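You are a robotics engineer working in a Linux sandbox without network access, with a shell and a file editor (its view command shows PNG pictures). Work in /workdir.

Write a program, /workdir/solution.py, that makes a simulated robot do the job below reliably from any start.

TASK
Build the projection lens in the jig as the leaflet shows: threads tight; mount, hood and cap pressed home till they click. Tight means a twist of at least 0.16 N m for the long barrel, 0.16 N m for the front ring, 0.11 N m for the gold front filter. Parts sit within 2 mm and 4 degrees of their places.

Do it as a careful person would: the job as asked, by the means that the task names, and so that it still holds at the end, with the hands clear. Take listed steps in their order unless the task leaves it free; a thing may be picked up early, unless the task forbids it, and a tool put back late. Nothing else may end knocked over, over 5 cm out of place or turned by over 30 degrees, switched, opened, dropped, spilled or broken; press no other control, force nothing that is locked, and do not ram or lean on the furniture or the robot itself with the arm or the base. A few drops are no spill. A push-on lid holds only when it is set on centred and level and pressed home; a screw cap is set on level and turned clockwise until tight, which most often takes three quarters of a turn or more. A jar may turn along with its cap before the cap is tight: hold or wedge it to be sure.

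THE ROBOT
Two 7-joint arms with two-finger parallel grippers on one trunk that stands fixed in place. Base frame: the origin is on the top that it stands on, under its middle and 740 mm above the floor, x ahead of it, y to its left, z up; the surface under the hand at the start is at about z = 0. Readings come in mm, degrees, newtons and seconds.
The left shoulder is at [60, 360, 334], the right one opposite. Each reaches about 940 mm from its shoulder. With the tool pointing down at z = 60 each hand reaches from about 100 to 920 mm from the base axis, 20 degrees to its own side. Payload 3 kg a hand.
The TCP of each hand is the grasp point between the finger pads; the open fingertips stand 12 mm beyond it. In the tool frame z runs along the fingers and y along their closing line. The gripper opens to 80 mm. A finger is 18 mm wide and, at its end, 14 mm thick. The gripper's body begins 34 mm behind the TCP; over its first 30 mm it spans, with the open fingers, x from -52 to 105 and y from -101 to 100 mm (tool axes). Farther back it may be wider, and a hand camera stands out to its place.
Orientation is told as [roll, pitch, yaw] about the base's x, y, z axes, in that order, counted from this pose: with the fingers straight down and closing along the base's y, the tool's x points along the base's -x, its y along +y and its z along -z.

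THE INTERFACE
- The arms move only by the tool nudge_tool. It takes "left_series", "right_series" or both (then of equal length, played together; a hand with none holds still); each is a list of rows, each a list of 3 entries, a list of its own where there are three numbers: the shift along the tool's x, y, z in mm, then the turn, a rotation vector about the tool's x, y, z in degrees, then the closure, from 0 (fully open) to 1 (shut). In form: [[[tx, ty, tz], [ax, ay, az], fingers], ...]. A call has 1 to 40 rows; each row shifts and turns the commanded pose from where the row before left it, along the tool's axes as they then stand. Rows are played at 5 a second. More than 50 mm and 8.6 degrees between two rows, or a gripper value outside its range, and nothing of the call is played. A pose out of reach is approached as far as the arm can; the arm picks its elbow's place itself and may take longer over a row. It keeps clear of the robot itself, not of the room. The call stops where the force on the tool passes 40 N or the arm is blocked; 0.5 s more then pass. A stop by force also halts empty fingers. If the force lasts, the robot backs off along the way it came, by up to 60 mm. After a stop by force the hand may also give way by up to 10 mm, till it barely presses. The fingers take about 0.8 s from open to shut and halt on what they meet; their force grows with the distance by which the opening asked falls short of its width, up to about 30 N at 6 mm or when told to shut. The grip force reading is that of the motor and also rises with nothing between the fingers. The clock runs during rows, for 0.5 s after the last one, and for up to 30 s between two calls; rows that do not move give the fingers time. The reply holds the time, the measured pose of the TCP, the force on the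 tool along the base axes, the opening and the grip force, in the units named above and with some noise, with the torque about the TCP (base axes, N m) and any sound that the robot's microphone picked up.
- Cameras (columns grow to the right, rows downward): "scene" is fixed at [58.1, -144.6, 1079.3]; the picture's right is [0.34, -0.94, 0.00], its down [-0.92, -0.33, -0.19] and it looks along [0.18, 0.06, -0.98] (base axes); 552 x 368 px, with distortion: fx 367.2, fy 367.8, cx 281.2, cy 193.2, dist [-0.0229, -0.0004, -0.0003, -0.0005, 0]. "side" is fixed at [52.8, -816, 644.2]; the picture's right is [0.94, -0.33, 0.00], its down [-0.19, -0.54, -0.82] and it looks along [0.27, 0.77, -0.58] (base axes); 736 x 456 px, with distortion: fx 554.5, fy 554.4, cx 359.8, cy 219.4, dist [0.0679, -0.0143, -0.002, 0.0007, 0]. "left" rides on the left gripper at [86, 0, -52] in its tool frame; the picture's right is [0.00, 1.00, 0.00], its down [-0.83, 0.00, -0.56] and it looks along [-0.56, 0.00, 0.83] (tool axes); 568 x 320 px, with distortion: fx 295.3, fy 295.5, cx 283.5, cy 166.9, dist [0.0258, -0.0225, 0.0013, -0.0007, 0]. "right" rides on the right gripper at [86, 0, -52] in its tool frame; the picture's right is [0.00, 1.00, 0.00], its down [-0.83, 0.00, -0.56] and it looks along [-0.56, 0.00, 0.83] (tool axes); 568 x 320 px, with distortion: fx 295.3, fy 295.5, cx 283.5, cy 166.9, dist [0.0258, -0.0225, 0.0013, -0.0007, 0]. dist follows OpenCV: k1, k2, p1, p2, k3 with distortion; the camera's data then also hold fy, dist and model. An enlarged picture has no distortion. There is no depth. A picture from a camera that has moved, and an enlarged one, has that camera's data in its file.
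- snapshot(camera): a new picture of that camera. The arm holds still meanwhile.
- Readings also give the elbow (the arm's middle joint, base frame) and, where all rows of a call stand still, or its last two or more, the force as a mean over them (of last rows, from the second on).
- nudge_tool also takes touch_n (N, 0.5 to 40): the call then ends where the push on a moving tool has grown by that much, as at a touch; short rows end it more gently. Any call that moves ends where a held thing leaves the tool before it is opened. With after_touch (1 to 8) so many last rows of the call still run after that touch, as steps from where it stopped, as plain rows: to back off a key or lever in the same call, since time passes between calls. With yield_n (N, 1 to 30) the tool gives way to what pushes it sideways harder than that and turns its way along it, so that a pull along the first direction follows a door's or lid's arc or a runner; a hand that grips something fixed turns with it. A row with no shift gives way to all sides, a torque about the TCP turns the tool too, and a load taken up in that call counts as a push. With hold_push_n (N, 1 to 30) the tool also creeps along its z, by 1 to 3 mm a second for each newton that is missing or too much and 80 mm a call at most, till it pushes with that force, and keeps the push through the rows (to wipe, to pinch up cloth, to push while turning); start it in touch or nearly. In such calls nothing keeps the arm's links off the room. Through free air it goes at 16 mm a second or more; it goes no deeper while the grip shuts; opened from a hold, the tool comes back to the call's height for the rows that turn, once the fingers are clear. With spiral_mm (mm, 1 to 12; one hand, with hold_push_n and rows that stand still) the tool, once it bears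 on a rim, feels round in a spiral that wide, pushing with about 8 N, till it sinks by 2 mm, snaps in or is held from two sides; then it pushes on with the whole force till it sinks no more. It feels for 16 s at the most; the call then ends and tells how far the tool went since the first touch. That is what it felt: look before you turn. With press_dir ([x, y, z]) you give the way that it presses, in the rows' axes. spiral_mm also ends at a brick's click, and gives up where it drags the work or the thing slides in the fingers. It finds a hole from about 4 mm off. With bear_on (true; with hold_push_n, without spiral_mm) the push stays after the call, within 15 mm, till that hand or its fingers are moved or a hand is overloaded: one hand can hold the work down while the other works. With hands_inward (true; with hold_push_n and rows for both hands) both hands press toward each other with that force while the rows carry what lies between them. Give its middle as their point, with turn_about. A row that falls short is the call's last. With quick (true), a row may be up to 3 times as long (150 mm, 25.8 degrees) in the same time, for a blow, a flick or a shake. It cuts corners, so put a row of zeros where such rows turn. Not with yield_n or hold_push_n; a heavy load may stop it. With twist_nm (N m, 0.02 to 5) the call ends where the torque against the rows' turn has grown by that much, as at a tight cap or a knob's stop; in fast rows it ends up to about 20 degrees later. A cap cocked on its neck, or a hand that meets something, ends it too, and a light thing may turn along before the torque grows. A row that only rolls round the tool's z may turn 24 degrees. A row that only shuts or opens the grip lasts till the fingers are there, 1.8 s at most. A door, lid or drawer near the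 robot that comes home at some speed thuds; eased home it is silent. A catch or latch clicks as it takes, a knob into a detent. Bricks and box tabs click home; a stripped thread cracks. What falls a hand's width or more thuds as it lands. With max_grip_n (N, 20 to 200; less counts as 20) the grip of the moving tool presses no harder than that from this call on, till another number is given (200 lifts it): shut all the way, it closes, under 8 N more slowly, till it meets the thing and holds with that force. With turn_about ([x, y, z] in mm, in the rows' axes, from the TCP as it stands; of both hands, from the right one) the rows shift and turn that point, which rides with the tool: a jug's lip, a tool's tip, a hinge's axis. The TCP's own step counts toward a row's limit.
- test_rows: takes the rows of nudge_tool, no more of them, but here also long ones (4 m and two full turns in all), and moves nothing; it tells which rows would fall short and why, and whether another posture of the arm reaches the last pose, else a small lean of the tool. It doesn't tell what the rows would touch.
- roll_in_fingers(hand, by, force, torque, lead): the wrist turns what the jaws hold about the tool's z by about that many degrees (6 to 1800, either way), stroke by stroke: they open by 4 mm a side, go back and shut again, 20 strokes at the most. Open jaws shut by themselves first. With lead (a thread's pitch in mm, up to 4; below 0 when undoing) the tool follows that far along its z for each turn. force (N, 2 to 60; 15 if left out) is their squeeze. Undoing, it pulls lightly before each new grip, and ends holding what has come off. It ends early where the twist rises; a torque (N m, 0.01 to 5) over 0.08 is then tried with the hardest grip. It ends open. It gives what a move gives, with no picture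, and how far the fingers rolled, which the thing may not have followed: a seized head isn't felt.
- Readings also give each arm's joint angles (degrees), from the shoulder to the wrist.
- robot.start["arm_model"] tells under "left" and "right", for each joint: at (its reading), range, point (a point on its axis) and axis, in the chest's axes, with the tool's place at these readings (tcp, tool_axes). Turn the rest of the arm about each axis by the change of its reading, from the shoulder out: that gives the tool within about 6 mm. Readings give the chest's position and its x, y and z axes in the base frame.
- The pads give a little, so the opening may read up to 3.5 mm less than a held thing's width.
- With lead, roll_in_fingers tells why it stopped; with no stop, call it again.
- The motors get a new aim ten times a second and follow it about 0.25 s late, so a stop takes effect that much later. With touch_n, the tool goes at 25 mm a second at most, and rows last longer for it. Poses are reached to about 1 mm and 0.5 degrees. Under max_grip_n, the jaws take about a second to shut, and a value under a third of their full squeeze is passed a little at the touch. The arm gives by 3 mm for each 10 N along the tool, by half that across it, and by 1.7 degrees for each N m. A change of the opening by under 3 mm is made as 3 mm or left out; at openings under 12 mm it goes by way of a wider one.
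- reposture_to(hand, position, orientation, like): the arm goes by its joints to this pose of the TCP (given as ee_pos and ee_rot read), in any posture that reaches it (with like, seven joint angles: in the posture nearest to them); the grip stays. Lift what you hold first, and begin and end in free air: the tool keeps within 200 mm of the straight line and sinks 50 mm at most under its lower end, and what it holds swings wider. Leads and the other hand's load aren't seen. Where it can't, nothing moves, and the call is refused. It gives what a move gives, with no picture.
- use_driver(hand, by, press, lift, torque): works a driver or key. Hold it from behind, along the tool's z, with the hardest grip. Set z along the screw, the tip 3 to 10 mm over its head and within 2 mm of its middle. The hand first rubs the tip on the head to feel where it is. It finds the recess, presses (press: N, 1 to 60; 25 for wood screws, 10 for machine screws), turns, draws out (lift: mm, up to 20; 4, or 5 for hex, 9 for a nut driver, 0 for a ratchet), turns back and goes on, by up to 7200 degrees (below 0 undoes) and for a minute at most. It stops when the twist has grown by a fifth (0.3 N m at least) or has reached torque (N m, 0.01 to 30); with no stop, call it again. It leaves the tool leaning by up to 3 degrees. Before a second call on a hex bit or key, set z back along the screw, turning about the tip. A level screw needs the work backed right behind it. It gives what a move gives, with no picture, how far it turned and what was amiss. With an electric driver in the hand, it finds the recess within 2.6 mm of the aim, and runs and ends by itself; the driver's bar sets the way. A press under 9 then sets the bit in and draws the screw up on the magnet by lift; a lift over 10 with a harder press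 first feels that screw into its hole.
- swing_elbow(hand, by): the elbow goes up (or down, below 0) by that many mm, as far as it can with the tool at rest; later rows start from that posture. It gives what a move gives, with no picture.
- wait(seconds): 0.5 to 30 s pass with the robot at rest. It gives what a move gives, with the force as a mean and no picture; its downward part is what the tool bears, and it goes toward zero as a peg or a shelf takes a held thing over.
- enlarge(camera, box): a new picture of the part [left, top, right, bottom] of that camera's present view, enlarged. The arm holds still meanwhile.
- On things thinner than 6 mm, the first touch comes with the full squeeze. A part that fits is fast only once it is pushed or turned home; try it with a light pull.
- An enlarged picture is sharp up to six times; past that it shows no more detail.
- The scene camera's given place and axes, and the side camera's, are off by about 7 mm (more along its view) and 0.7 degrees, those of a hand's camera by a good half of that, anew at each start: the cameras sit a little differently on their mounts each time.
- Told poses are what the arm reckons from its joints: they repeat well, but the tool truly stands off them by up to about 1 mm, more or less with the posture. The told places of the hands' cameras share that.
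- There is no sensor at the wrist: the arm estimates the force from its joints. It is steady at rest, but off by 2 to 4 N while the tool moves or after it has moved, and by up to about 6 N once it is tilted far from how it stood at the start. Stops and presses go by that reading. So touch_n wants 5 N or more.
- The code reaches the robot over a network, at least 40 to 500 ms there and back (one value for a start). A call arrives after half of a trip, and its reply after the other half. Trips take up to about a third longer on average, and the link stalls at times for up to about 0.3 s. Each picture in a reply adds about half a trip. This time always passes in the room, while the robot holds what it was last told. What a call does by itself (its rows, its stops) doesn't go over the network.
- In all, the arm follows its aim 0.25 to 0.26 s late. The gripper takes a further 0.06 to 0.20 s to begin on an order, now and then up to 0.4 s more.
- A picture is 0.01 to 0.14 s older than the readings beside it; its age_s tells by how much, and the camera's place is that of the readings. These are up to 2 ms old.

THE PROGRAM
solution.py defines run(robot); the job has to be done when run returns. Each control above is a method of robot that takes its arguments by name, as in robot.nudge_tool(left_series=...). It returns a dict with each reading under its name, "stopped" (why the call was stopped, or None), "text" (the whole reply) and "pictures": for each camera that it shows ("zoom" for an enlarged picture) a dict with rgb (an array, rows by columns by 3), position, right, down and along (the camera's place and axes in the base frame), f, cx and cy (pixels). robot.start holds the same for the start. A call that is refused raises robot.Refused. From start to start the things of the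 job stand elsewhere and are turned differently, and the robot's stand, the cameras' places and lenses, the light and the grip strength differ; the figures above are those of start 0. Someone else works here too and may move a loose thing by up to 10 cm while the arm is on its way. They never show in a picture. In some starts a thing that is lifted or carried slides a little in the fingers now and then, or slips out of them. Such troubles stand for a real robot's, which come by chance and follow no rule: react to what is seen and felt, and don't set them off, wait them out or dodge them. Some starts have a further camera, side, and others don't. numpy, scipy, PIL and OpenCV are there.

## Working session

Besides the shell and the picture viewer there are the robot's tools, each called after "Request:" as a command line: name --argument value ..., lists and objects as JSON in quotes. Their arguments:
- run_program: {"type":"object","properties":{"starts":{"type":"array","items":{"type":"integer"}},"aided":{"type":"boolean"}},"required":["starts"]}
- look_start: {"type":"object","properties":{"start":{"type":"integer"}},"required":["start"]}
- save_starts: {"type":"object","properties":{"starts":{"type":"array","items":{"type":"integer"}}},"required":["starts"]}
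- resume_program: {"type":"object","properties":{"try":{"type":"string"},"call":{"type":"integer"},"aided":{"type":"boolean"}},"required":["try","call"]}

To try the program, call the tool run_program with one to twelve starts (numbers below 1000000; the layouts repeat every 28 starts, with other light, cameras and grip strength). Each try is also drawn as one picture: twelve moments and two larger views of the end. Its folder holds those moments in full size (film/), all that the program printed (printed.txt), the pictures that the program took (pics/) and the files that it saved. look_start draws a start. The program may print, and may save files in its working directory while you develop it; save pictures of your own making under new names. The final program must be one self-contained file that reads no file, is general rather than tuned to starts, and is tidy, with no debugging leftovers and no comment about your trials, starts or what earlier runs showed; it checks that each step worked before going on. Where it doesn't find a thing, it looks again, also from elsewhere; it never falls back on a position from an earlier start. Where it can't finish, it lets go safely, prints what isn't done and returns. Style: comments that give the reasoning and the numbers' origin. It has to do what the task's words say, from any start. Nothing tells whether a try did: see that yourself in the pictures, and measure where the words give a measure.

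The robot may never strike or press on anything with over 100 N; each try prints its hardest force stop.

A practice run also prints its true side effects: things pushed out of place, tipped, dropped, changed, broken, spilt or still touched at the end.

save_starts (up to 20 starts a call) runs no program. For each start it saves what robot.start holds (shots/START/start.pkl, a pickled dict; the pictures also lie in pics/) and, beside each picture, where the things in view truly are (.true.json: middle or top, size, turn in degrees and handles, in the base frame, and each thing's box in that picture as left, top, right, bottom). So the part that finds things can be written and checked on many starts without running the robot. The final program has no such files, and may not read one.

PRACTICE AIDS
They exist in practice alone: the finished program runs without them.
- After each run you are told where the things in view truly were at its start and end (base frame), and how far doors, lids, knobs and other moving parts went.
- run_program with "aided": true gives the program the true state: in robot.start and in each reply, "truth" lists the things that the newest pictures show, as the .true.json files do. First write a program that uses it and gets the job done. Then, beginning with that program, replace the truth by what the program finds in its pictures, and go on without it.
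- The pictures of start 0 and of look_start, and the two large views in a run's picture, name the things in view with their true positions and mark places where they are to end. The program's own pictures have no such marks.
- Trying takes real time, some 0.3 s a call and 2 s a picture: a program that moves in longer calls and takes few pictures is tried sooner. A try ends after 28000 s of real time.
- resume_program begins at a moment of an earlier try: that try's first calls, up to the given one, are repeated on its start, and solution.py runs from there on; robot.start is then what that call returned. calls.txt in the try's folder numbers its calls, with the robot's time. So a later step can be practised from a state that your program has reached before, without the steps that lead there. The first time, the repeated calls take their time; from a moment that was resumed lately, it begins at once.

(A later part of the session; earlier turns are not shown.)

```bash
cd /workdir; cat dev/p0_head.py dev/p1_parts.py dev/p2_motion.py
```

```text
"""Builds the projection lens in its jig, in the order that the leaflet shows.

The hand cameras find the parts, the jig and the leaflet, and each camera is calibrated on the jig. Every part
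is looked at again just before it is gripped, lowered by touch, and measured once it is in place. Clicks are
counted by ear and threads are tightened by torque. Units are mm, degrees, N and N m, in the base frame.
"""

import collections
import contextlib
import copy
import dataclasses
import functools
import itertools
import math
import re

import cv2
import numpy as np
from scipy import ndimage
from scipy.optimize import least_squares
from scipy.spatial.transform import Rotation

# --------------------------------------------------------------------------- the things of the job

# Sizes and colours are measured in calibrated close-ups. A colour is told against the blue mat beside it, so
# that light and colour cast drop out: log brightness, log red over green, log blue over green.
BLACK, SILVER, WHITE = (-0.60, 0.30, -0.20), (0.48, 0.30, -0.21), (0.58, 0.32, -0.25)
GOLD, RED, ORANGE = (0.0, 0.53, -1.02), (-0.18, 1.19, -0.27), (0.0, 0.86, -0.91)
GREEN, BLUE = (-0.18, -0.42, -0.75), (-0.09, -0.11, 0.36)
PURPLE_GLASS, BLUE_GLASS = (-0.05, 0.45, 0.26), (-0.08, 0.11, 0.16)
TEAL_GLASS, GREY_GLASS = (-0.05, -0.09, -0.16), (-0.27, 0.23, 0.01)
SHADE, DEEP_SHADE = (-0.35, 0.05, -0.02), (-0.95, 0.06, -0.03)      # the mat, seen through a ring
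COLOUR_SPREAD = (1.3, 0.45, 0.45)       # so far off is another colour; metal and shade vary the brightness most


@dataclasses.dataclass(frozen=True)
class Part:
    """Heights count from the part's foot as it stands on the table, which is also how it goes into the lens."""
    name: str
    joint: str          # how it is put on: stack, slide, screw or click
    radius: float
    height: float
    grip: float         # height of the TCP; the fingertips then stay clear of whatever the part sits on
    width: float        # what the jaws read on it
    seat: float         # height of its foot in the finished lens
    travel: float       # how far above that it first comes to rest: on its thread or on its catch
    rims: tuple         # radius and height of the circles that show as edges from above
    paint: tuple        # radius, height and colour of circles on its faces
    under: tuple = ()   # its rims from below, the widest first; none if it is alike either way up


SPIGOT = ((19.9, 4.7), (16.4, 0.3), (13.8, 0))


def cell(name, seat, colour, glass):
    return Part(name, "stack", 20, 16.5, 17.5, 39.2, seat, 0, ((19.9, 15.9), (16.7, 15.7), (13.8, 11.6)),
                ((18.4, 16.4, colour), (8, 12, glass)), SPIGOT)


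def spacer(seat):
    return Part("spacer ring", "stack", 20, 14.5, 17.5, 39.2, seat, 0, ((19.9, 13.9), (16.7, 13.8), (13.7, 9.6)),
                ((18.4, 14.4, SILVER), (3, 9, SHADE)), SPIGOT)


MOUNT = Part("square mount", "click", 20, 20, 19, 39.2, 10, 1.3, ((19.3, 19.4), (16.7, 19.4), (12.7, 15.1)),
             ((18.2, 19.8, SILVER), (7, 15, GREY_GLASS), (24.5, 5, SILVER)), ((27, 0), (12.7, 0)))
BARREL = Part("long barrel", "screw", 27, 95, 80, 46.6, 17.5, 3, ((23.2, 93.9), (16.7, 95)),
              ((20.5, 95, BLACK),), ((27, 0), (20.5, 0)))
FILTER = Part("gold front filter", "screw", 26, 14, 17.5, 50.9, 116, 1.7, ((25.6, 13.2), (20.9, 12.9)),
              ((23.3, 13.5, GOLD), (15, 13, PURPLE_GLASS)), ((25.6, 4.3), (22.7, 0.3), (20.9, 0.3)))
HOOD = Part("lens hood", "click", 29.5, 28, 22, 58.5, 120, 1.5, ((29.1, 27.6), (26.2, 27.2)),
            ((27.8, 28, BLACK), (8, 0, DEEP_SHADE)))
CAP = Part("white cap", "click", 29, 15, 18, 57.2, 142, 1.3, ((28.6, 14.3), (23, 15)),
           ((26, 14.8, WHITE), (15, 14.5, WHITE)), ((28.6, 6.3), (25.7, 0.3)))

# The leaflet's steps 2 to 17. Each cell and spacer has a spigot that sinks 4.5 mm into the one below.
STEPS = (
    MOUNT,
    cell("gold cell", 25.5, GOLD, PURPLE_GLASS),
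    spacer(37.5),
    cell("red cell", 47.5, RED, BLUE_GLASS),
    Part("aperture stop", "stack", 20, 14.5, 17.5, 39.2, 59.5, 0, ((19.9, 13.8), (16.8, 13.5), (6.9, 8.6)),
         ((18.4, 14.4, BLACK), (11, 9, BLACK)), SPIGOT),
    cell("green cell", 69.5, GREEN, PURPLE_GLASS),
    spacer(81.5),
    cell("blue cell", 91.5, BLUE, TEAL_GLASS),
    BARREL,
    Part("aperture ring", "slide", 27.5, 16, 15, 53.2, 27, 0, ((26.8, 15.6), (23.7, 15)),
         ((25.3, 15.8, SILVER), (8, 0, SHADE))),
    Part("orange trim ring", "slide", 27.5, 11, 14, 53.2, 43, 0, ((26.9, 10.5), (23.7, 10)),
         ((25.2, 11, ORANGE), (8, 0, SHADE))),
    Part("focus ring", "slide", 28, 44, 38, 55.3, 54, 0, ((27.4, 43.6), (23.7, 43)),
         ((25.7, 43.5, BLACK), (8, 10, DEEP_SHADE))),
    Part("front ring", "screw", 27.5, 21, 18, 53.8, 99, 3, ((26.7, 20.1), (23.2, 19.7), (17.6, 15.6)),
         ((25.3, 21, BLACK), (20, 16.3, BLACK)), ((26.8, 0.3), (23.7, 1), (17.8, 13.3))),
    FILTER,
    HOOD,
    CAP,
)

# The barrel on its side rests on the flange and on the far end of the tube, so its axis dips toward that end.
LYING_BARREL = dataclasses.replace(BARREL, height=54, grip=25, rims=(), paint=())
TUBE_RADIUS, FLANGE_LENGTH, BAND_LENGTH, BARREL_DIP = 23.7, 9.5, 12.0, 2.0
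MOUNT_HALF, MOUNT_PLATE = 27.0, 5.0
PITCH = 1.0                     # of all three threads

JIG_PLATE = np.array([54.0, 64.0])                  # half sizes
PLATE_TOP, FRAME_TOP = 10.0, 15.1
FRAME_OUTER, FRAME_INNER = 35.3, 27.3               # half sizes of the pale frame round the pocket
TOWER_RADIUS = 31.0
LEAFLET_WIDTH, LEAFLET_TOP, LEAFLET_SLOPE = 420.0, 275.0, math.radians(61)



class Trouble(Exception):
    """The job cannot go on."""


class Mishap(Trouble):
    """A part is not where or how it should be; a new look at the table and a new try may mend that."""


# --------------------------------------------------------------------------- poses

# A pose is (x, y, z, yaw, lean). The lean is a turn about the fingers' closing line; a positive
# one raises the camera, and at 34 degrees the camera looks straight down.
FINGERS_DOWN = np.diag([-1.0, 1.0, -1.0])
CAMERA_AT = np.array([86.4, 0.0, -52.5])                                    # in the tool's frame, as the robot tells it
CAMERA_AXES = Rotation.from_euler("zy", (90, -34.2), degrees=True).as_matrix()  # the picture's right, its down and the view
SHOULDER_HEIGHT = 334.0
WRIST_BACK, WRIST_IN = 207.0, 88.0      # the wrist bends so far behind the TCP, and so far toward the shoulder
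PARK = (500.0, 480.0, 350.0)    # where the left hand waits, clear of the work; the right one mirrors y
TIP = 12.0                      # the fingertips stand this far beyond the TCP
TOUCH = 5.0                     # the least force that stands out from the reading's own error, though not always
BUMP = 10.0                     # a force that this error does not reach


def unit(degrees):
    return np.array([math.cos(math.radians(degrees)), math.sin(math.radians(degrees))])


def bearing(v):
    return math.degrees(math.atan2(v[1], v[0]))


def wrap(degrees, period=360.0):
    return (degrees + period / 2) % period - period / 2


def about_z(degrees):
    """The matrix of a turn about z, or one for each of many turns."""
    c, s = np.cos(np.radians(degrees)), np.sin(np.radians(degrees))
    return np.stack([c, -s, 0 * c, s, c, 0 * c, 0 * c, 0 * c, 0 * c + 1], -1).reshape(np.shape(degrees) + (3, 3))


def tool_axes(pose):
    angles = np.asarray(pose)[..., [4, 3]]
    return Rotation.from_euler("yz", angles, degrees=True).as_matrix() @ FINGERS_DOWN


def shifted(pose, by):
    out = np.array(pose, float)
    out[:len(by)] += by
    return out


def backed(pose, mm):
    """The pose drawn back along the fingers."""
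    return shifted(pose, -mm * tool_axes(pose)[:, 2])


def raised(pose, z):
    return np.r_[pose[:2], z, pose[3:]]


def cramped(pose):
    """Whether the hand is so near the trunk and the shoulders that it may not be free to rise or to swing."""
    return bool(math.hypot(pose[0] - 60, max(0, abs(pose[1]) - 360)) < 240)


def between(a, b, mm, degrees):
    """Poses from a (left out) to b, at most so far apart."""
    n = max(1, math.ceil(np.linalg.norm(b[:3] - a[:3]) / mm), math.ceil(np.linalg.norm(b[3:] - a[3:]) / degrees))
    return [a + (b - a) * (i + 1) / n for i in range(n)]


def densified(poses, mm, degrees):
    return [p for a, b in zip(poses, poses[1:]) for p in between(a, b, mm, degrees)]


# --------------------------------------------------------------------------- the room

def box_points(xs, ys, zs, step):
    """Points on the faces of a box."""
    axes = [np.linspace(lo, hi, max(2, math.ceil(abs(hi - lo) / step) + 1)) for lo, hi in (xs, ys, zs)]
    grid = np.stack(np.meshgrid(*axes, indexing="ij"), -1).reshape(-1, 3)
    return grid[((grid == [xs[0], ys[0], zs[0]]) | (grid == [xs[1], ys[1], zs[1]])).any(1)]


# The palm and the camera fill the span that the robot's description gives for the gripper's body.
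PALM = np.vstack([box_points((-45, 45), (-101, 101), (-34, -44), 18), box_points((-52, 52), (-101, 101), (-45, -105), 30),
                  box_points((45, 106), (-24, 24), (-34, -80), 22)])


def finger_points(opening):
    """A finger is 18 mm wide and 14 mm thick at its end; it thickens toward the palm."""
    one = np.vstack([box_points((-9, 9), (0, 14), (TIP, -10), 9), box_points((-11, 11), (0, 26), (-16, -34), 13)])
    one[:, 1] += opening / 2
    return np.vstack([one, one * [1, -1, 1]])


def solid_distance(across, up):
    """Distance to a solid, given the distances outside its outline and above its top."""
    return np.hypot(np.maximum(across, 0), np.maximum(up, 0)) + np.minimum(np.maximum(across, up), 0)


class Room:
    """What the arms must keep clear of. The robot itself only keeps clear of its own body."""

    def __init__(self):
        self.table = None           # two corners; a wall rises behind its far edge
        self.leaflet = None         # x, y, z and yaw of the middle of its foot
        self.jig = None             # x, y, z and yaw
        self.tower = 0.0            # top of what stands in the jig
        self.things = []

    def at_turn(self, part):
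        """The room as it will be when that part is due: the lens has grown and the earlier parts are gone."""
        names = [step.name for step in STEPS]
        turn = len(names) - 1 - names[::-1].index(part.name)
        room = copy.copy(self)
        room.tower = max((step.seat + step.height for step in STEPS[:turn]), default=0.0)
        room.things = [thing for thing in self.things if thing.part is None or thing.part.name in names[turn:]]
        return room

    def distance(self, points, without=None):
        """Distance from each point to the nearest thing that stands on the table."""
        xy, z = points[..., :2], points[..., 2]
        d = self.table[1, 0] - xy[..., 0]
        local = (xy - self.leaflet[:2]) @ about_z(self.leaflet[3])[:2, :2]
        face = np.maximum(z * math.cos(LEAFLET_SLOPE) - local[..., 0] * math.sin(LEAFLET_SLOPE), z - LEAFLET_TOP)
        d = np.minimum(d, solid_distance(abs(local[..., 1]) - LEAFLET_WIDTH / 2 - 5, face))
        local = abs((xy - self.jig[:2]) @ about_z(self.jig[3])[:2, :2])
        d = np.minimum(d, solid_distance((local - JIG_PLATE).max(-1), z - PLATE_TOP))
        d = np.minimum(d, solid_distance(local.max(-1) - FRAME_OUTER, z - FRAME_TOP))
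        d = np.minimum(d, solid_distance(np.linalg.norm(xy - self.jig[:2], axis=-1) - TOWER_RADIUS, z - self.tower))
        for thing in self.things:
            if thing is not without:
                d = np.minimum(d, solid_distance(thing.outside(xy), z - thing.top))
        return d

    def clearance(self, arm, poses, opening, load=None, without=None):
        """Least room around the hand, the wrist and the load (points in the tool's frame) over these poses."""
        def distance(points):
            # The other hand waits at its side, where the robot's own check leaves it no margin.
            across = np.linalg.norm(points[..., :2] - [PARK[0], -PARK[1] * arm.side], axis=-1) - 115
            return np.minimum(self.distance(points, without), solid_distance(across, PARK[2] - TIP - points[..., 2]))
        poses = np.atleast_2d(poses)
        axes = tool_axes(poses)
        local = np.vstack([PALM, finger_points(opening)] + ([] if load is None else [load]))
        points = poses[:, None, :3] + local @ axes.transpose(0, 2, 1)
        room = distance(points).min()
        # The wrist, as balls.
        along = axes[:, :, 2]
        inward = np.r_[arm.base, SHOULDER_HEIGHT] - poses[:, :3]
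        inward -= along * (inward * along).sum(1, keepdims=True)
        inward /= np.linalg.norm(inward, axis=1, keepdims=True)
        side = np.cross(along, inward)
        balls = np.stack([poses[:, :3] - back * along + off * inward + out * side for back, off, out in
                          [(135, 0, 0), (WRIST_BACK, 0, 0)] + [(WRIST_BACK, WRIST_IN, out) for out in (-60, 0, 60)]], 1)
        room = min(room, distance(balls).min() - 58, balls[..., 2].min() - 58)
        # Low grasps bring the palm within a few mm of the table on purpose; only contact counts there.
        return -1.0 if points[:, :len(PALM), 2].min() < 1.0 else room


# --------------------------------------------------------------------------- one arm

class Listener:
    """Passes calls on to the robot and counts the sounds in its replies: a catch snaps as it takes and pops as it springs."""

    def __init__(self, robot):
        self.robot, self.start = robot, robot.start
        self.snaps = self.pops = 0

    def __getattr__(self, name):
        def call(**arguments):
            try:
                reply = getattr(self.robot, name)(**arguments)
            except self.robot.Refused as refusal:
                raise Mishap(f"the robot refused a call: {refusal}") from refusal
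            self.snaps += str(reply.get("heard")).count("snap")
            self.pops += str(reply.get("heard")).count("pop")
            return reply
        return call


class Arm:
    """Keeps track of the commanded pose and turns poses into rows."""

    def __init__(self, robot, name):
        self.robot, self.name = robot, name
        self.side = 1 if name == "left" else -1
        self.base = np.array(robot.start["arm_model"][name]["point"][0][:2]) + robot.start["chest position"][:2]
        self.opening = 80.0
        self.lens = np.zeros(6)     # how the camera truly sits on its mount; see Picture
        self.jig = None             # the jig's pose as this arm reckons it; the two differ by about 1 mm
        self.aim, self.aim_axes = np.zeros(5), FINGERS_DOWN
        self.trail = []             # the poses by which it came in from open space
        self.note(robot.start, lost=True)

    def note(self, reply, lost=False):
        """Take in a reply. After a stop or a push the commanded pose is only known to be near the measured one."""
        self.reply = reply
        self.at = np.array(reply[self.name + "_ee_pos"], float)
        self.axes = Rotation.from_euler("xyz", reply[self.name + "_ee_rot"], degrees=True).as_matrix() @ FINGERS_DOWN
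        self.force = np.array(reply[self.name + "_ft_force"], float)
        self.width = reply[self.name + "_grip_width"]
        if lost:
            # The last joint tells how far the yaw is wound.
            self.aim[3] = bearing(self.at[:2] - self.base) + self.side * reply[self.name + "_joint angles"][6]
            self.follow(1.0)
            self.readings = 0
        return reply

    def follow(self, share):
        """Move the belief about the commanded pose by that share toward the measured pose."""
        turn = Rotation.from_matrix(self.axes @ self.aim_axes.T).as_rotvec()
        self.aim_axes = axes = Rotation.from_rotvec(share * turn).as_matrix() @ self.aim_axes
        yaw = self.aim[3] + wrap(bearing(axes[:, 1]) - 90 - self.aim[3])
        lean = math.degrees(math.atan2(axes[2, 0], -axes[2, 2]))
        self.aim = np.r_[self.aim[:3] + share * (self.at - self.aim[:3]), yaw, lean]

    def rows(self, poses):
        at, axes, rows = self.aim[:3], self.aim_axes, []
        for pose in poses:
            new = tool_axes(pose)
            turn = Rotation.from_matrix(axes.T @ new).as_rotvec(degrees=True)
            rows.append([(axes.T @ (pose[:3] - at)).tolist(), turn.tolist(), 1 - self.opening / 80])
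            at, axes = pose[:3], new
        return rows

    def play(self, poses, **options):
        """One row for each pose. Tells whether all were played to their end."""
        for i in range(0, len(poses), 40):
            part = poses[i:i + 40]
            reply = self.robot.nudge_tool(**{self.name + "_series": self.rows(part)}, **options)
            self.aim, self.aim_axes = np.array(part[-1], float), tool_axes(part[-1])
            cut = bool(reply["stopped"]) or "out of reach" in reply["text"]
            self.note(reply, lost=cut)
            if cut:
                return False
        return True

    def line(self, *poses, step=30.0):
        """Straight moves through free air, step mm a row. Rows are relative and a push leaves the commanded pose
        up to 10 mm beyond the measured one, so each such move also serves to find out where the command stands."""
        poses = densified([self.aim, *poses], step, 7.0)
        done = self.play(poses + poses[-1:])        # one more row lets the arm settle
        if not done:
            poses = poses[:np.argmin([np.linalg.norm(pose - self.aim) for pose in poses])]
        for pose in poses:
            self.trail = self.trail * cramped(pose) + [pose]
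        if done:
            self.readings = 1 if np.linalg.norm(self.at - self.aim[:3]) > 1.5 else self.readings + 1
            self.follow(1 / min(self.readings, 3))
        return done

    def feel(self, pose, step, force):
        """Go toward the pose, step mm a row; tells whether something was touched on the way."""
        return not self.play(between(self.aim, pose, step, 3.0), touch_n=force)

    def grip(self, opening):
        self.opening = float(np.clip(opening, 0, 80))
        self.play([self.aim] * 2)

    def roll(self, degrees, force, torque):
        """Turn what lies between the fingers clockwise down a thread. Tells how far, and whether it met that torque."""
        reply = self.robot.roll_in_fingers(hand=self.name, by=degrees, force=force, torque=torque, lead=PITCH)
        self.note(reply, lost=True)
        self.opening = self.width
        return reply.get("fingers rolled", 0), "twist" in (reply["stopped"] or "")

    def falls_short(self, poses):
        """Which of these poses the hand would miss on its way through them, for a joint's end or the robot's body."""
        text = self.robot.test_rows(**{self.name + "_series": self.rows(poses)})["text"]
        if "every row is in reach" in text:
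            return []
        listed = re.search(r"fall short: row (\d+(?:, \d+)*)", text)
        return [int(row) - 1 for row in listed[1].split(",")] if listed else [0]

    def yaw_near(self, xy, yaw):
        """The same yaw, wound to the middle of the last joint's range, and how far off that middle it is.
        The joint runs 164 degrees either way from a yaw 45 degrees inward of the arm's own bearing."""
        middle = bearing(np.asarray(xy) - self.base) - 45 * self.side
        return middle + wrap(yaw - middle), abs(wrap(yaw - middle))

    def overbend(self, poses):
        """How far, at worst, leaning fingers point outward past the line of the forearm. The wrist gets there by
        turning over, and may not find its way back. The lengths of the links are from the robot's arm model."""
        poses = np.atleast_2d(poses)
        along = tool_axes(poses)[:, :, 2]
        out = poses[:, :2] - WRIST_BACK * along[:, :2] - self.base
        radius = np.linalg.norm(out, axis=1)
        pitch = np.arctan2((along[:, :2] * out).sum(1) / radius, -along[:, 2])
        ahead = radius - WRIST_IN * np.cos(pitch)
        under = SHOULDER_HEIGHT - poses[:, 2] + WRIST_BACK * along[:, 2] + WRIST_IN * np.sin(pitch)
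        span = np.hypot(ahead, under)
        steep = np.arctan2(under, ahead) + np.arccos(np.clip((393 ** 2 + span ** 2 - 326 ** 2) / (2 * 393 * span), -1, 1))
        return np.max(np.degrees(steep + pitch) - 78, where=abs(poses[:, 4]) > 5, initial=0)

    def unwind(self):
        """If the wrist has turned over all the same, turn it back while the hand rises."""
        joints = self.reply[self.name + "_joint angles"]
        if abs(joints[4]) > 100 and joints[5] < 20:
            self.line(raised(self.aim, max(self.aim[2], 120)))
            middle = bearing(self.aim[:2] - self.base) - 45 * self.side
            yaw = wrap(middle + np.clip(wrap(self.aim[3] - middle), -130, 130))
            place = self.base + 420 * unit(bearing(self.aim[:2] - self.base))
            with contextlib.suppress(Mishap):       # it may find a way from the next pose
                reply = self.robot.reposture_to(hand=self.name, position=[*place.tolist(), 320], orientation=[0, 0, float(yaw)],
                                                like=list(self.robot.start[self.name + "_joint angles"]))
                self.note(reply, lost=True)
                self.trail = []

    def swing(self, a, b):
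        """Poses from a to b on an arc around the arm's base, which a straight line might cut."""
        def polar(p):
            return np.r_[np.linalg.norm(p[:2] - self.base), bearing(p[:2] - self.base), p[2:]]
        n = max(1, math.ceil(np.linalg.norm(b[:2] - a[:2]) / 120), math.ceil(abs(b[3] - a[3]) / 90))
        steps = [polar(a) + (polar(b) - polar(a)) * (i + 1) / n for i in range(n)]
        return [np.r_[self.base + s[0] * unit(s[1]), s[2:]] for s in steps]

    def ways(self, goal):
        """Ways to the goal, the plainest first. The last ones begin by backing out the way that the hand came."""
        yield from self.ways_between(self.aim, goal)
        back = [pose for pose in self.trail[-2::-1] if pose[2] > min(self.aim[2], 80)]
        if back:
            yield from (back + way for way in self.ways_between(back[-1], goal))

    def ways_between(self, a, b):
        """Higher and higher ways: turning all along, turning halfway, or with the fingers straight down meanwhile."""
        def roomy(p, z):
            # The elbow folds up fully when the hand is within about 300 mm of the base.
            out = p[:2] - self.base
            return np.r_[self.base + out * max(1, 340 / np.linalg.norm(out)), z, p[3:]]
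        # The lowest of these heights is above every loose part, even one that has been moved.
        for z_a, z_b in dict.fromkeys((max(a[2], z), max(b[2], z)) for z in (85, 110, 160, 220, 290, 360)):
            up, over = roomy(a, z_a), roomy(b, z_b)
            yield [up] + self.swing(up, over) + [b]
            if abs(a[3] - b[3]) + abs(a[4] - b[4]) > 20:
                hub = (up + over) / 2
                hub[0] = max(hub[0], 340)
                before, after = np.r_[hub[:3], a[3:]], np.r_[hub[:3], b[3:]]
                yield [up] + self.swing(up, before) + self.swing(before, after) + self.swing(after, over) + [b]
            if abs(a[4]) + abs(b[4]) > 5:
                before, after = np.r_[up[:4], 0], np.r_[over[:4], 0]
                yield [up, before] + self.swing(before, after) + [over, b]
```

```bash
cd /workdir; cat dev/p3_vision.py dev/p4_survey.py
```

```text
# --------------------------------------------------------------------------- pictures

# The hand camera by its data sheet. This only serves for aiming; each picture brings its own figures.
CAMERA_SIZE, CAMERA_CENTRE, CAMERA_F = np.array([568.0, 320.0]), np.array([283.5, 166.9]), 295.3


class Picture:
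    """An enlarged picture (these have no distortion) and the camera that took it. The camera's place is worked
    out from the tool's pose: the place told with a picture differs from that by about 1 mm, too much for these fits."""

    def __init__(self, data, at, axes, lens, screens=()):
        self.rgb = data["rgb"].astype(np.float32)
        self.size = np.array(self.rgb.shape[1::-1])
        self.f, self.centre = data["f"], np.array([data["cx"], data["cy"]])
        self.told_place, self.told_axes = at + axes @ CAMERA_AT, axes @ CAMERA_AXES
        self.correct(lens)
        self.clear = np.ones(self.rgb.shape[:2], np.uint8)      # where nothing screens the view
        for screen in screens:
            cv2.fillConvexPoly(self.clear, cv2.convexHull(self.pixel(screen).astype(np.int32)), 0)

    def correct(self, lens):
        """lens: the camera's shift (mm) and turn (degrees) from its told place, in its own axes."""
        self.place = self.told_place + self.told_axes @ lens[:3]
        self.axes = self.told_axes @ Rotation.from_rotvec(lens[3:], degrees=True).as_matrix()

    def pixel(self, points):
        q = (np.asarray(points, float) - self.place) @ self.axes
        return self.centre + self.f * q[..., :2] / np.maximum(q[..., 2:], 1.0)

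    def on_plane(self, pixels, z):
        flat = (np.asarray(pixels, float) - self.centre) / self.f
        ray = np.concatenate([flat, np.ones(flat.shape[:-1] + (1,))], -1) @ self.axes.T
        return self.place + ray * (z - self.place[2]) / np.minimum(ray[..., 2:], -1e-3)

    def scale(self, point):
        """Pixels per mm at that point."""
        return self.f / max(1.0, (np.asarray(point) - self.place) @ self.axes[:, 2])

    def shows(self, pixels):
        """Which of these pixels lie in the picture and are not screened."""
        inside = np.clip(pixels, 2, self.size - 3)
        return (inside == pixels).all(-1) & (self.clear[inside[..., 1].astype(int), inside[..., 0].astype(int)] > 0)

    def sample(self, pixels, image=None):
        image = self.rgb if image is None else image
        flat = pixels.reshape(-1, 2).astype(np.float32)
        rows = np.resize(flat, (math.ceil(len(flat) / 1024), 1024, 2))
        values = cv2.remap(image, rows, None, cv2.INTER_LINEAR, borderMode=cv2.BORDER_REPLICATE)
        return values.reshape(-1, *image.shape[2:])[:len(flat)].reshape(pixels.shape[:-1] + image.shape[2:])

    def tone(self):
        """Colours on a log scale, on which shade and colour cast only add a constant."""
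        return np.log(cv2.GaussianBlur(self.rgb, (0, 0), 0.8) + 12)

    def mat(self):
        """Which pixels have about the hue of the blue mat. It is the commonest bluish hue in any view of the table."""
        hue = self.tone[..., [0, 2]] - self.tone[..., [1]]
        bluish = hue[..., 1] - hue[..., 0] > 0.22
        return np.linalg.norm(hue - np.median(hue[bluish], 0), axis=-1) < 0.12 if bluish.any() else bluish

    def foreign(self):
        """How unlike the mat around it each pixel is, in hue or brightness. Above 1 it is not the mat."""
        weight = cv2.GaussianBlur(self.mat.astype(np.float32), (0, 0), 14)
        off = self.tone - cv2.GaussianBlur(self.tone * self.mat[..., None], (0, 0), 14) / (weight[..., None] + 1e-6)
        bright = off.mean(-1)
        unlike = np.hypot(np.linalg.norm(off - bright[..., None], axis=-1) / 0.11, bright / 0.55)
        return np.where(weight > 0.03, np.minimum(unlike, 3), 3).astype(np.float32)

    def mat_tone(self):
        return np.median(self.tone[self.mat], 0) if self.mat.any() else np.zeros(3)

    def colour(self, points):
        """The colour at these points, in the terms of the table of parts; NaN where they are not seen."""
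        pixels = self.pixel(points)
        tone = self.sample(pixels, self.tone) - self.mat_tone
        colour = np.concatenate([tone.mean(-1, keepdims=True), tone[..., [0, 2]] - tone[..., [1]]], -1)
        return np.where(self.shows(pixels)[..., None], colour, np.nan)

    @functools.lru_cache(maxsize=4)
    def gradients(self, blur):
        """Change of each colour along the rows and down the columns. It is taken on a log scale, so that shade
        and colour cast matter little, and times the blur, so that a step reads alike at any blur."""
        smooth = cv2.GaussianBlur(np.log(self.rgb + 25), (0, 0), blur)
        return [cv2.Sobel(smooth, cv2.CV_32F, *order) * (blur / 8) for order in ((1, 0), (0, 1))]

    def slope(self, points, tangents, blur):
        """Change of each colour across the edges through these points; zero outside the picture."""
        pixels = self.pixel(points)
        along = self.pixel(points + 0.1 * tangents) - pixels
        along /= np.linalg.norm(along, axis=-1, keepdims=True) + 1e-9
        across, down = (self.sample(pixels, image) for image in self.gradients(blur))
        return (across * along[..., 1:] - down * along[..., :1]) * self.shows(pixels)[..., None]

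    def edge(self, points, tangents, blur):
        """From 0 toward 1: how clearly an edge runs there. It levels off, so that no glint outweighs a faint rim."""
        strength = np.linalg.norm(self.slope(points, tangents, blur), axis=-1)
        return strength / (strength + 0.04)


def photo(arm, around=None, half=None, screens=()):
    """A picture from the hand's camera: its whole view, or enlarged to show half mm round a point.
    screens: the points of solids that may stand in the way, besides the fingers."""
    middle, reach = CAMERA_SIZE / 2, CAMERA_SIZE / 2
    if around is not None:
        seen = ((around - arm.at) @ arm.axes - CAMERA_AT) @ CAMERA_AXES
        reach = reach * np.clip(half * CAMERA_F / seen[2] / reach[1], 1 / 6, 1)        # no more detail past six times
        middle = np.clip(CAMERA_CENTRE + CAMERA_F * seen[:2] / seen[2], reach, CAMERA_SIZE - reach)
    reply = arm.robot.enlarge(camera=arm.name, box=[int(edge) for edge in (*(middle - reach), *(middle + reach))])
    fingers = (arm.at + finger_points(arm.width) @ arm.axes.T).reshape(2, -1, 3)
    return Picture(reply["pictures"]["zoom"], arm.at, arm.axes, arm.lens, [*fingers, *screens])


def climb(score, start, steps, spans=1, rounds=8):
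    """The best parameters near start, on a lattice of these steps that reaches so many of them either way.
    score takes many sets of parameters at once."""
    spans = np.broadcast_to(spans, len(start)).astype(int) * (np.array(steps) != 0)
    moves = np.stack(np.meshgrid(*(np.arange(-span, span + 1) for span in spans)), -1).reshape(-1, len(start))
    moves = moves[np.argsort(np.linalg.norm(moves, axis=1))] * steps
    for _ in range(rounds):
        scores = score(start + moves)
        start = start + moves[scores.argmax()]
        if scores.argmax() == 0:
            break
    return start, scores.max()


def circle(radius, z, count):
    """Points and tangents of a circle around the z axis."""
    angle = np.arange(count) * 2 * math.pi / count
    out = np.stack([np.cos(angle), np.sin(angle), 0 * angle], 1)
    return radius * out + [0, 0, z], np.cross([0, 0, 1.0], out)


def square(half, z, count):
    """Points and tangents on the four sides of a square, short of its corners, and their outward normals."""
    out = np.repeat([[1.0, 0, 0], [0, 1, 0], [-1, 0, 0], [0, -1, 0]], count, 0)
    tangents = np.cross([0, 0, 1.0], out)
    return half * (out + np.tile(np.linspace(-0.8, 0.8, count), 4)[:, None] * tangents) + [0, 0, z], tangents, out


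# --------------------------------------------------------------------------- fitting shapes to a picture

def carried(points, poses):
    """Points of a shape at each of many poses (x, y, z, yaw)."""
    return points @ about_z(poses[:, 3]).transpose(0, 2, 1) + poses[:, None, :3]


def edge_score(picture, points, tangents, blur):
    def score(poses):
        return picture.edge(carried(points, poses), carried(tangents, poses * [0, 0, 0, 1]), blur).mean(1)
    return score


def unlikeness(colours, wanted):
    """0 for the wanted colour, 1 for another or none."""
    off = np.linalg.norm((colours - wanted) / COLOUR_SPREAD, axis=-1)
    return np.minimum(np.nan_to_num(off, nan=1.0), 1.0)


def outline(part, eye):
    """The edges that a camera sees on a part; eye is the camera's place in the part's own axes."""
    if part is LYING_BARREL:
        half, axis = BARREL.height / 2, np.array([0, 0, part.grip])
        facing = math.atan2(eye[2] - axis[2], eye[1])
        grazing = math.acos(min(1.0, TUBE_RADIUS / math.hypot(eye[1], eye[2] - axis[2])))
        along, arc = np.linspace(FLANGE_LENGTH - half, half, 24), facing + np.linspace(-1.1, 1.1, 16)
        pieces = [(along, TUBE_RADIUS, np.full(24, facing + side * grazing), True) for side in (-1, 1)]
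        pieces += [(np.full(16, at), radius, arc, False) for at, radius in
                   ((-half, BARREL.radius), (half - BAND_LENGTH, TUBE_RADIUS), (half, TUBE_RADIUS))]
        dip = Rotation.from_euler("y", BARREL_DIP, degrees=True).as_matrix()
        points = np.vstack([np.c_[at, r * np.cos(angle), r * np.sin(angle)] for at, r, angle, _ in pieces])
        tangents = np.vstack([np.tile([1.0, 0, 0], (len(at), 1)) if straight else np.c_[0 * at, -np.sin(angle), np.cos(angle)]
                              for at, _, angle, straight in pieces])
        return points @ dip.T + axis, tangents @ dip.T
    shapes = [circle(radius, z, 48) for radius, z in part.rims]
    if part is MOUNT:
        shapes.append(square(MOUNT_HALF, MOUNT_PLATE, 24)[:2])
    elif 25 < part.height < 50 or part is CAP:
        # The near side of its foot tells a tall part from a lower, wider one, and is far clearer than the cap's white top.
        points, tangents = circle(*(CAP.under[0] if part is CAP else (part.radius, 0.7)), 144)
        near = points[:, :2] @ eye[:2] > part.radius * max(part.radius, 0.5 * np.linalg.norm(eye[:2]))
        shapes.append((points[near], tangents[near]))
    return tuple(map(np.vstack, zip(*shapes)))


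def patches(part):
    """Points on a part's faces, and their colours."""
    if part is LYING_BARREL:
        def strip(alongs):
            return np.array([(u, v, part.grip + math.sqrt(TUBE_RADIUS ** 2 - v * v))
                             for u in alongs for v in range(-14, 15, 7)])
        return [(strip((-42, -30, -18)), BLACK), (strip((0, 15, 29)), BLACK), (strip((39, 44)), SILVER)]
    return [(circle(radius, z, 24)[0], colour) for radius, z, colour in part.paint]


def fit(picture, part, near, reach, turn=180.0):
    """The pose (x, y, z, yaw) of a part, at most reach mm and turn degrees from near, and how clear its edges are."""
    pose = np.array(near, float)
    turns = part is LYING_BARREL or part is MOUNT
    if part is LYING_BARREL and turn > 10:
        # Edges alone cannot tell its ends apart; the black tube and the silver band can.
        def painted(poses):
            return -sum(unlikeness(picture.colour(carried(points, poses)), colour).mean(1) for points, colour in patches(part))
        pose = climb(painted, pose, (5, 5, 0, 10), (reach // 5, reach // 5, 0, turn // 10), rounds=1)[0]
        reach = turn = 6
    points, tangents = outline(part, (picture.place - pose[:3]) @ about_z(pose[3]))
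    blur = round(min(4.0, max(1.0, 0.8 * picture.scale(pose[:3]))))
    rough = edge_score(picture, points[::2], tangents[::2], blur)
    pose = climb(rough, pose, (1.3, 1.3, 0, 0), math.ceil(reach / 1.3), rounds=1)[0]
    if turns:
        pose = climb(rough, pose, (1, 1, 0, 2), (1, 1, 0, math.ceil(min(turn, 45) / 2)), rounds=2)[0]
    for blur, step in ((max(1.0, blur / 2), 0.45), (1.0, 0.15), (1.0, 0.06)):
        pose, score = climb(edge_score(picture, points, tangents, blur), pose, np.array([1, 1, 0, 2 * turns]) * step)
    return pose, score


def misfit(picture, part, pose, score):
    """How badly a fitted part agrees with the picture, by its edges and its colours. A true one has well under 1."""
    colours = [unlikeness(picture.colour(carried(points, pose[None])[0]), colour) for points, colour in patches(part)]
    return (1 - score) + 1.5 * np.mean([np.median(off) for off in colours])


def shows_near_side(picture, part, place):
    """Whether a ring sits on the barrel there. The barrel hides its far side. Most of its near side has to be
    more like its own colour than like the barrel, another ring or the mat."""
    points, colour = patches(part)[0]
    points = points + place
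    seen = picture.colour(points[np.argsort(np.linalg.norm(points - picture.place, axis=1))[:len(points) // 2]])
    off = [np.linalg.norm((seen - other) / COLOUR_SPREAD, axis=-1) for other in (colour, BLACK, SILVER, ORANGE, SHADE)]
    return np.mean(off[0] <= np.min(off, 0)) > 0.5


def fit_jig(picture, near, reach):
    """The jig's pose in this one picture, at most reach mm from near, from the rims of the pale frame round its pocket."""
    outer, inner = square(FRAME_OUTER, FRAME_TOP, 20), square(FRAME_INNER, FRAME_TOP, 20)
    points, tangents, walls = (np.vstack([a, sign * b]) for a, b, sign in zip(outer, inner, (1, -1, -1)))
    points[:, 2] = FRAME_TOP
    # A wall that the camera sees may be lit or in shade. Only the rims that hide their walls are sure edges.
    sure = (((picture.place - near[:3]) @ about_z(near[3]) - points) * walls).sum(1) < 0

    def paler_inside(blur):
        def score(poses):
            step = picture.slope(carried(points[sure], poses), carried(tangents[sure], poses * [0, 0, 0, 1]), blur)[..., 0]
            return (step / (abs(step) + 0.04)).mean(1)
        return score

    pose = near
    if reach > 2:
        pose = climb(paler_inside(4), pose, (1.5, 1.5, 4, 3), (reach / 1.5, reach / 1.5, 3, 1), rounds=1)[0]
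        pose = climb(paler_inside(4), pose, (1.2, 1.2, 1.8, 1.2))[0]
    for blur, step in ((2, 0.4), (1.2, 0.15), (1.2, 0.05)):
        pose, score = climb(paler_inside(blur), pose, np.array([1, 1, 1.5, 1]) * step)
    return pose, score


def calibrate(pictures, near):
    """How the camera sits on the hand (see Picture) and where the jig stands as this arm reckons, from views of
    the jig from several sides: only the true mounting makes them all agree. Also the remaining error, in mm."""
    def errors(guess, views):
        lens, jig, scale = guess[:6], guess[6:10], guess[10]
        found = [0.02 * lens[:3], 0.2 * lens[3:], [30 * scale, 0.6 * jig[2]]]      # all are known to be small
        for picture, place, side in views:
            picture.correct(lens)
            off = (jig[:3] + [0, 0, FRAME_TOP] - picture.place) @ picture.axes - place * (1 + scale)
            ray = place / np.linalg.norm(place)
            found += [off - 0.6 * ray * (off @ ray), [0.7 * wrap(bearing(picture.axes @ side) - jig[3])]]  # depth is vaguer
        return np.concatenate(found)

    guess = np.r_[np.zeros(6), near, 0]
    for reach in (15, 2):           # the second round starts from the first one's result, which glints cannot lead astray
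        for picture in pictures:
            picture.correct(guess[:6])
        fits = [(picture, *fit_jig(picture, guess[6:10], reach)) for picture in pictures]
        clear = max(0.4, 0.8 * max(score for _, _, score in fits))
        views = [(picture, (pose[:3] + [0, 0, FRAME_TOP] - picture.place) @ picture.axes,
                  np.r_[unit(pose[3]), 0] @ picture.axes) for picture, pose, score in fits if score > clear]
        if len(views) < 4:
            return np.zeros(6), near, math.inf
        best = least_squares(errors, guess, loss="soft_l1", f_scale=0.3, args=(views,))
        guess = best.x
    return guess[:6], guess[6:10], math.sqrt(np.mean(best.fun ** 2))


# --------------------------------------------------------------------------- the table seen from above

STEP = 2.0                      # mm for each cell of the plan
PLAN = np.stack(np.meshgrid(np.arange(-100, 860, STEP), np.arange(-760, 761, STEP), indexing="ij"), -1)


def plan_of(picture, z):
    """Which cells of the plan, at that height, the picture shows, and which of them are not mat."""
    pixels = picture.pixel(np.dstack([PLAN, np.full(PLAN.shape[:2], z)]))
    seen = picture.shows(pixels)
    return seen, seen & (picture.sample(pixels, picture.foreign) > 1)


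def on_plan(plan, xy):
    cells = np.clip(np.rint((xy - PLAN[0, 0]) / STEP).astype(int), 0, np.array(plan.shape) - 1)
    return plan[cells[..., 0], cells[..., 1]]


def blobs(picture):
    """Middle and half width of each patch that stands out from the mat and is seen whole."""
    seen, solid = plan_of(picture, 10.0)
    solid = cv2.morphologyEx(solid.astype(np.uint8), cv2.MORPH_CLOSE, np.ones((3, 3))) > 0
    holes = ndimage.label(~solid)[0]
    solid |= np.bincount(holes.ravel())[holes] * STEP ** 2 < 3000       # the mat shows through the rings
    depth = cv2.GaussianBlur(ndimage.distance_transform_edt(solid | ~seen) * STEP, (0, 0), 1.5)
    in_view = ndimage.distance_transform_edt(seen) * STEP
    peaks = (depth == ndimage.maximum_filter(depth, 15)) & (depth > 8) & (depth < 70) & (in_view > depth + 6)
    found = []
    for half, xy in sorted(zip(depth[peaks], PLAN[peaks]), key=lambda peak: -peak[0]):
        # Much of the ground round a loose thing is mat; that rules out the leaflet and the robot's own body.
        around = on_plan(seen & ~solid, xy + circle(1.45 * half + 10, 0, 48)[0][:, :2])
        if around.mean() > 0.45 and all(np.linalg.norm(xy - other) > max(42, 1.3 * size) for other, size in found):
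            found.append((xy, half))
    return found


def furniture(overviews):
    """The table's corners, the leaflet's foot (x, y, z, yaw) and the rough pose of the jig, or None for the jig."""
    seen, solid = np.sum([plan_of(picture, 0.0) for picture in overviews], 0)
    share = np.where(seen > 0, solid / np.maximum(seen, 1), 0.5)
    pieces = ndimage.label(ndimage.binary_opening(share < 0.4, iterations=3))[0]
    table = np.percentile(PLAN[pieces == np.bincount(pieces.ravel())[1:].argmax() + 1], (0.3, 99.7), axis=0)

    def contrast(inside, outside):
        return lambda poses: (on_plan(share, carried(inside, poses)[..., :2]).mean(1)
                              - on_plan(share, carried(outside, poses)[..., :2]).mean(1))

    # The leaflet leans back, so only the strip at its foot lies where the plan shows it.
    foot = np.linspace(-1, 1, 41)[:, None] * [0, LEAFLET_WIDTH / 2 - 6, 0]
    ends = np.array([[x, side * (LEAFLET_WIDTH / 2 + y), 0] for x in (6, 14) for y in (8, 16, 30, 45) for side in (-1, 1)])
    edge = contrast(foot + [7, 0, 0], np.vstack([foot - [7, 0, 0], ends]))
    leaflet = climb(edge, np.array([table[1, 0] - 200, 0, 0, 0]), (8, 12, 0, 2.5), (18, 30, 0, 5), rounds=1)[0]
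    leaflet = climb(edge, leaflet, (2, 2, 0, 0.5), 3)[0]

    large = [xy for picture in overviews for xy, half in blobs(picture) if 0.8 < half / JIG_PLATE[0] < 1.2]
    if not large:
        return table, leaflet, None
    rim = square(1, 0, 14)[0]
    plate = contrast(rim * np.r_[JIG_PLATE - 5, 0], rim * np.r_[JIG_PLATE + 5, 0])
    return table, leaflet, climb(plate, np.r_[np.median(large, 0), 0, 0], (3, 3, 0, 3), (5, 5, 0, 30), rounds=1)[0]


class Thing:
    """A loose part on the table, or, with no part, a patch that fits none and is only kept clear of."""

    def __init__(self, part, pose):
        self.part, self.pose = part, pose
        self.top = part.height if part else LYING_BARREL.height

    def width(self, grasp):
        """What the jaws should read in that grasp."""
        on_flange = self.part is LYING_BARREL and (grasp[:2] - self.pose[:2]) @ unit(self.pose[3]) < -20
        return 2 * BARREL.radius - 1 if on_flange else self.part.width

    def hull(self):
        """Points all round it."""
        if self.part is LYING_BARREL:
            points = box_points(np.array([-0.5, 0.5]) * BARREL.height, (-BARREL.radius, BARREL.radius), (0, self.top), 18)
        else:
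            points = np.vstack([circle(self.part.radius, z, 16)[0] for z in np.linspace(0, self.top, 2 + int(self.top // 20))])
            if self.part is MOUNT:
                side = (-MOUNT_HALF, MOUNT_HALF)
                points = np.vstack([points, box_points(side, side, (0, MOUNT_PLATE), 18)])
        return carried(points, self.pose[None])[0]

    def outside(self, xy):
        """How far these places lie outside its outline."""
        local = abs((xy - self.pose[:2]) @ about_z(self.pose[3])[:2, :2])
        if self.part is LYING_BARREL:
            return (local - [BARREL.height / 2, BARREL.radius]).max(-1)
        if self.part is MOUNT:
            return local.max(-1) - MOUNT_HALF
        return np.linalg.norm(local, axis=-1) - (self.part.radius if self.part else TOWER_RADIUS)


def likeliest(picture, parts, part, pose):
    """Which of these parts it is that stands at that pose, where it has been fitted as part."""
    if part is LYING_BARREL:
        return part
    alike = [other for other in parts if abs(other.radius - part.radius) < 4 and other is not BARREL]
    return min(alike + [part],
               key=lambda other: misfit(picture, other, *fit(picture, other, pose, 10, 8)) - 0.1 * (other is part))


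def guesses_at(picture, xy, half, parts):
    """What the patch with this middle and half width may be, by its close-up: each thing with its misfit."""
    shapes = {part.name: part for part in parts}.values()
    for part in itertools.chain(shapes, [LYING_BARREL] * (BARREL in parts)):
        if -9 < half - part.radius < 14:
            # A patch's middle is that of the outline, which lies at half the part's height.
            middle = picture.on_plane(picture.pixel([*xy, 10.0]), part.height / 2)
            pose, score = fit(picture, part, np.r_[middle[:2], 0, 0], 45 if part is LYING_BARREL else 14)
            yield misfit(picture, part, pose, score), Thing(part, pose)


def identify(guesses, places, parts, worst, doubted):
    """The things at the places of the patches: the best guesses, up to the worst misfit, that use each part and
    each place once. doubted: a thing that is not to be taken for the same part again, or None."""
    things, wanted = [], [part.name for part in parts]
    for cost, thing in sorted(guesses, key=lambda guess: guess[0]):
        if doubted and doubted.part.name == thing.part.name and doubted.outside(thing.pose[:2]) < 0:
            continue
        if cost < worst and thing.part.name in wanted and all(other.outside(thing.pose[:2]) > 10 for other in things):
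            things.append(thing)
            wanted.remove(thing.part.name)
    for xy in places:
        if all(thing.outside(xy) > 0.6 * thing.top for thing in things):
            things.append(Thing(None, np.r_[xy, 0, 0]))
    return things
```

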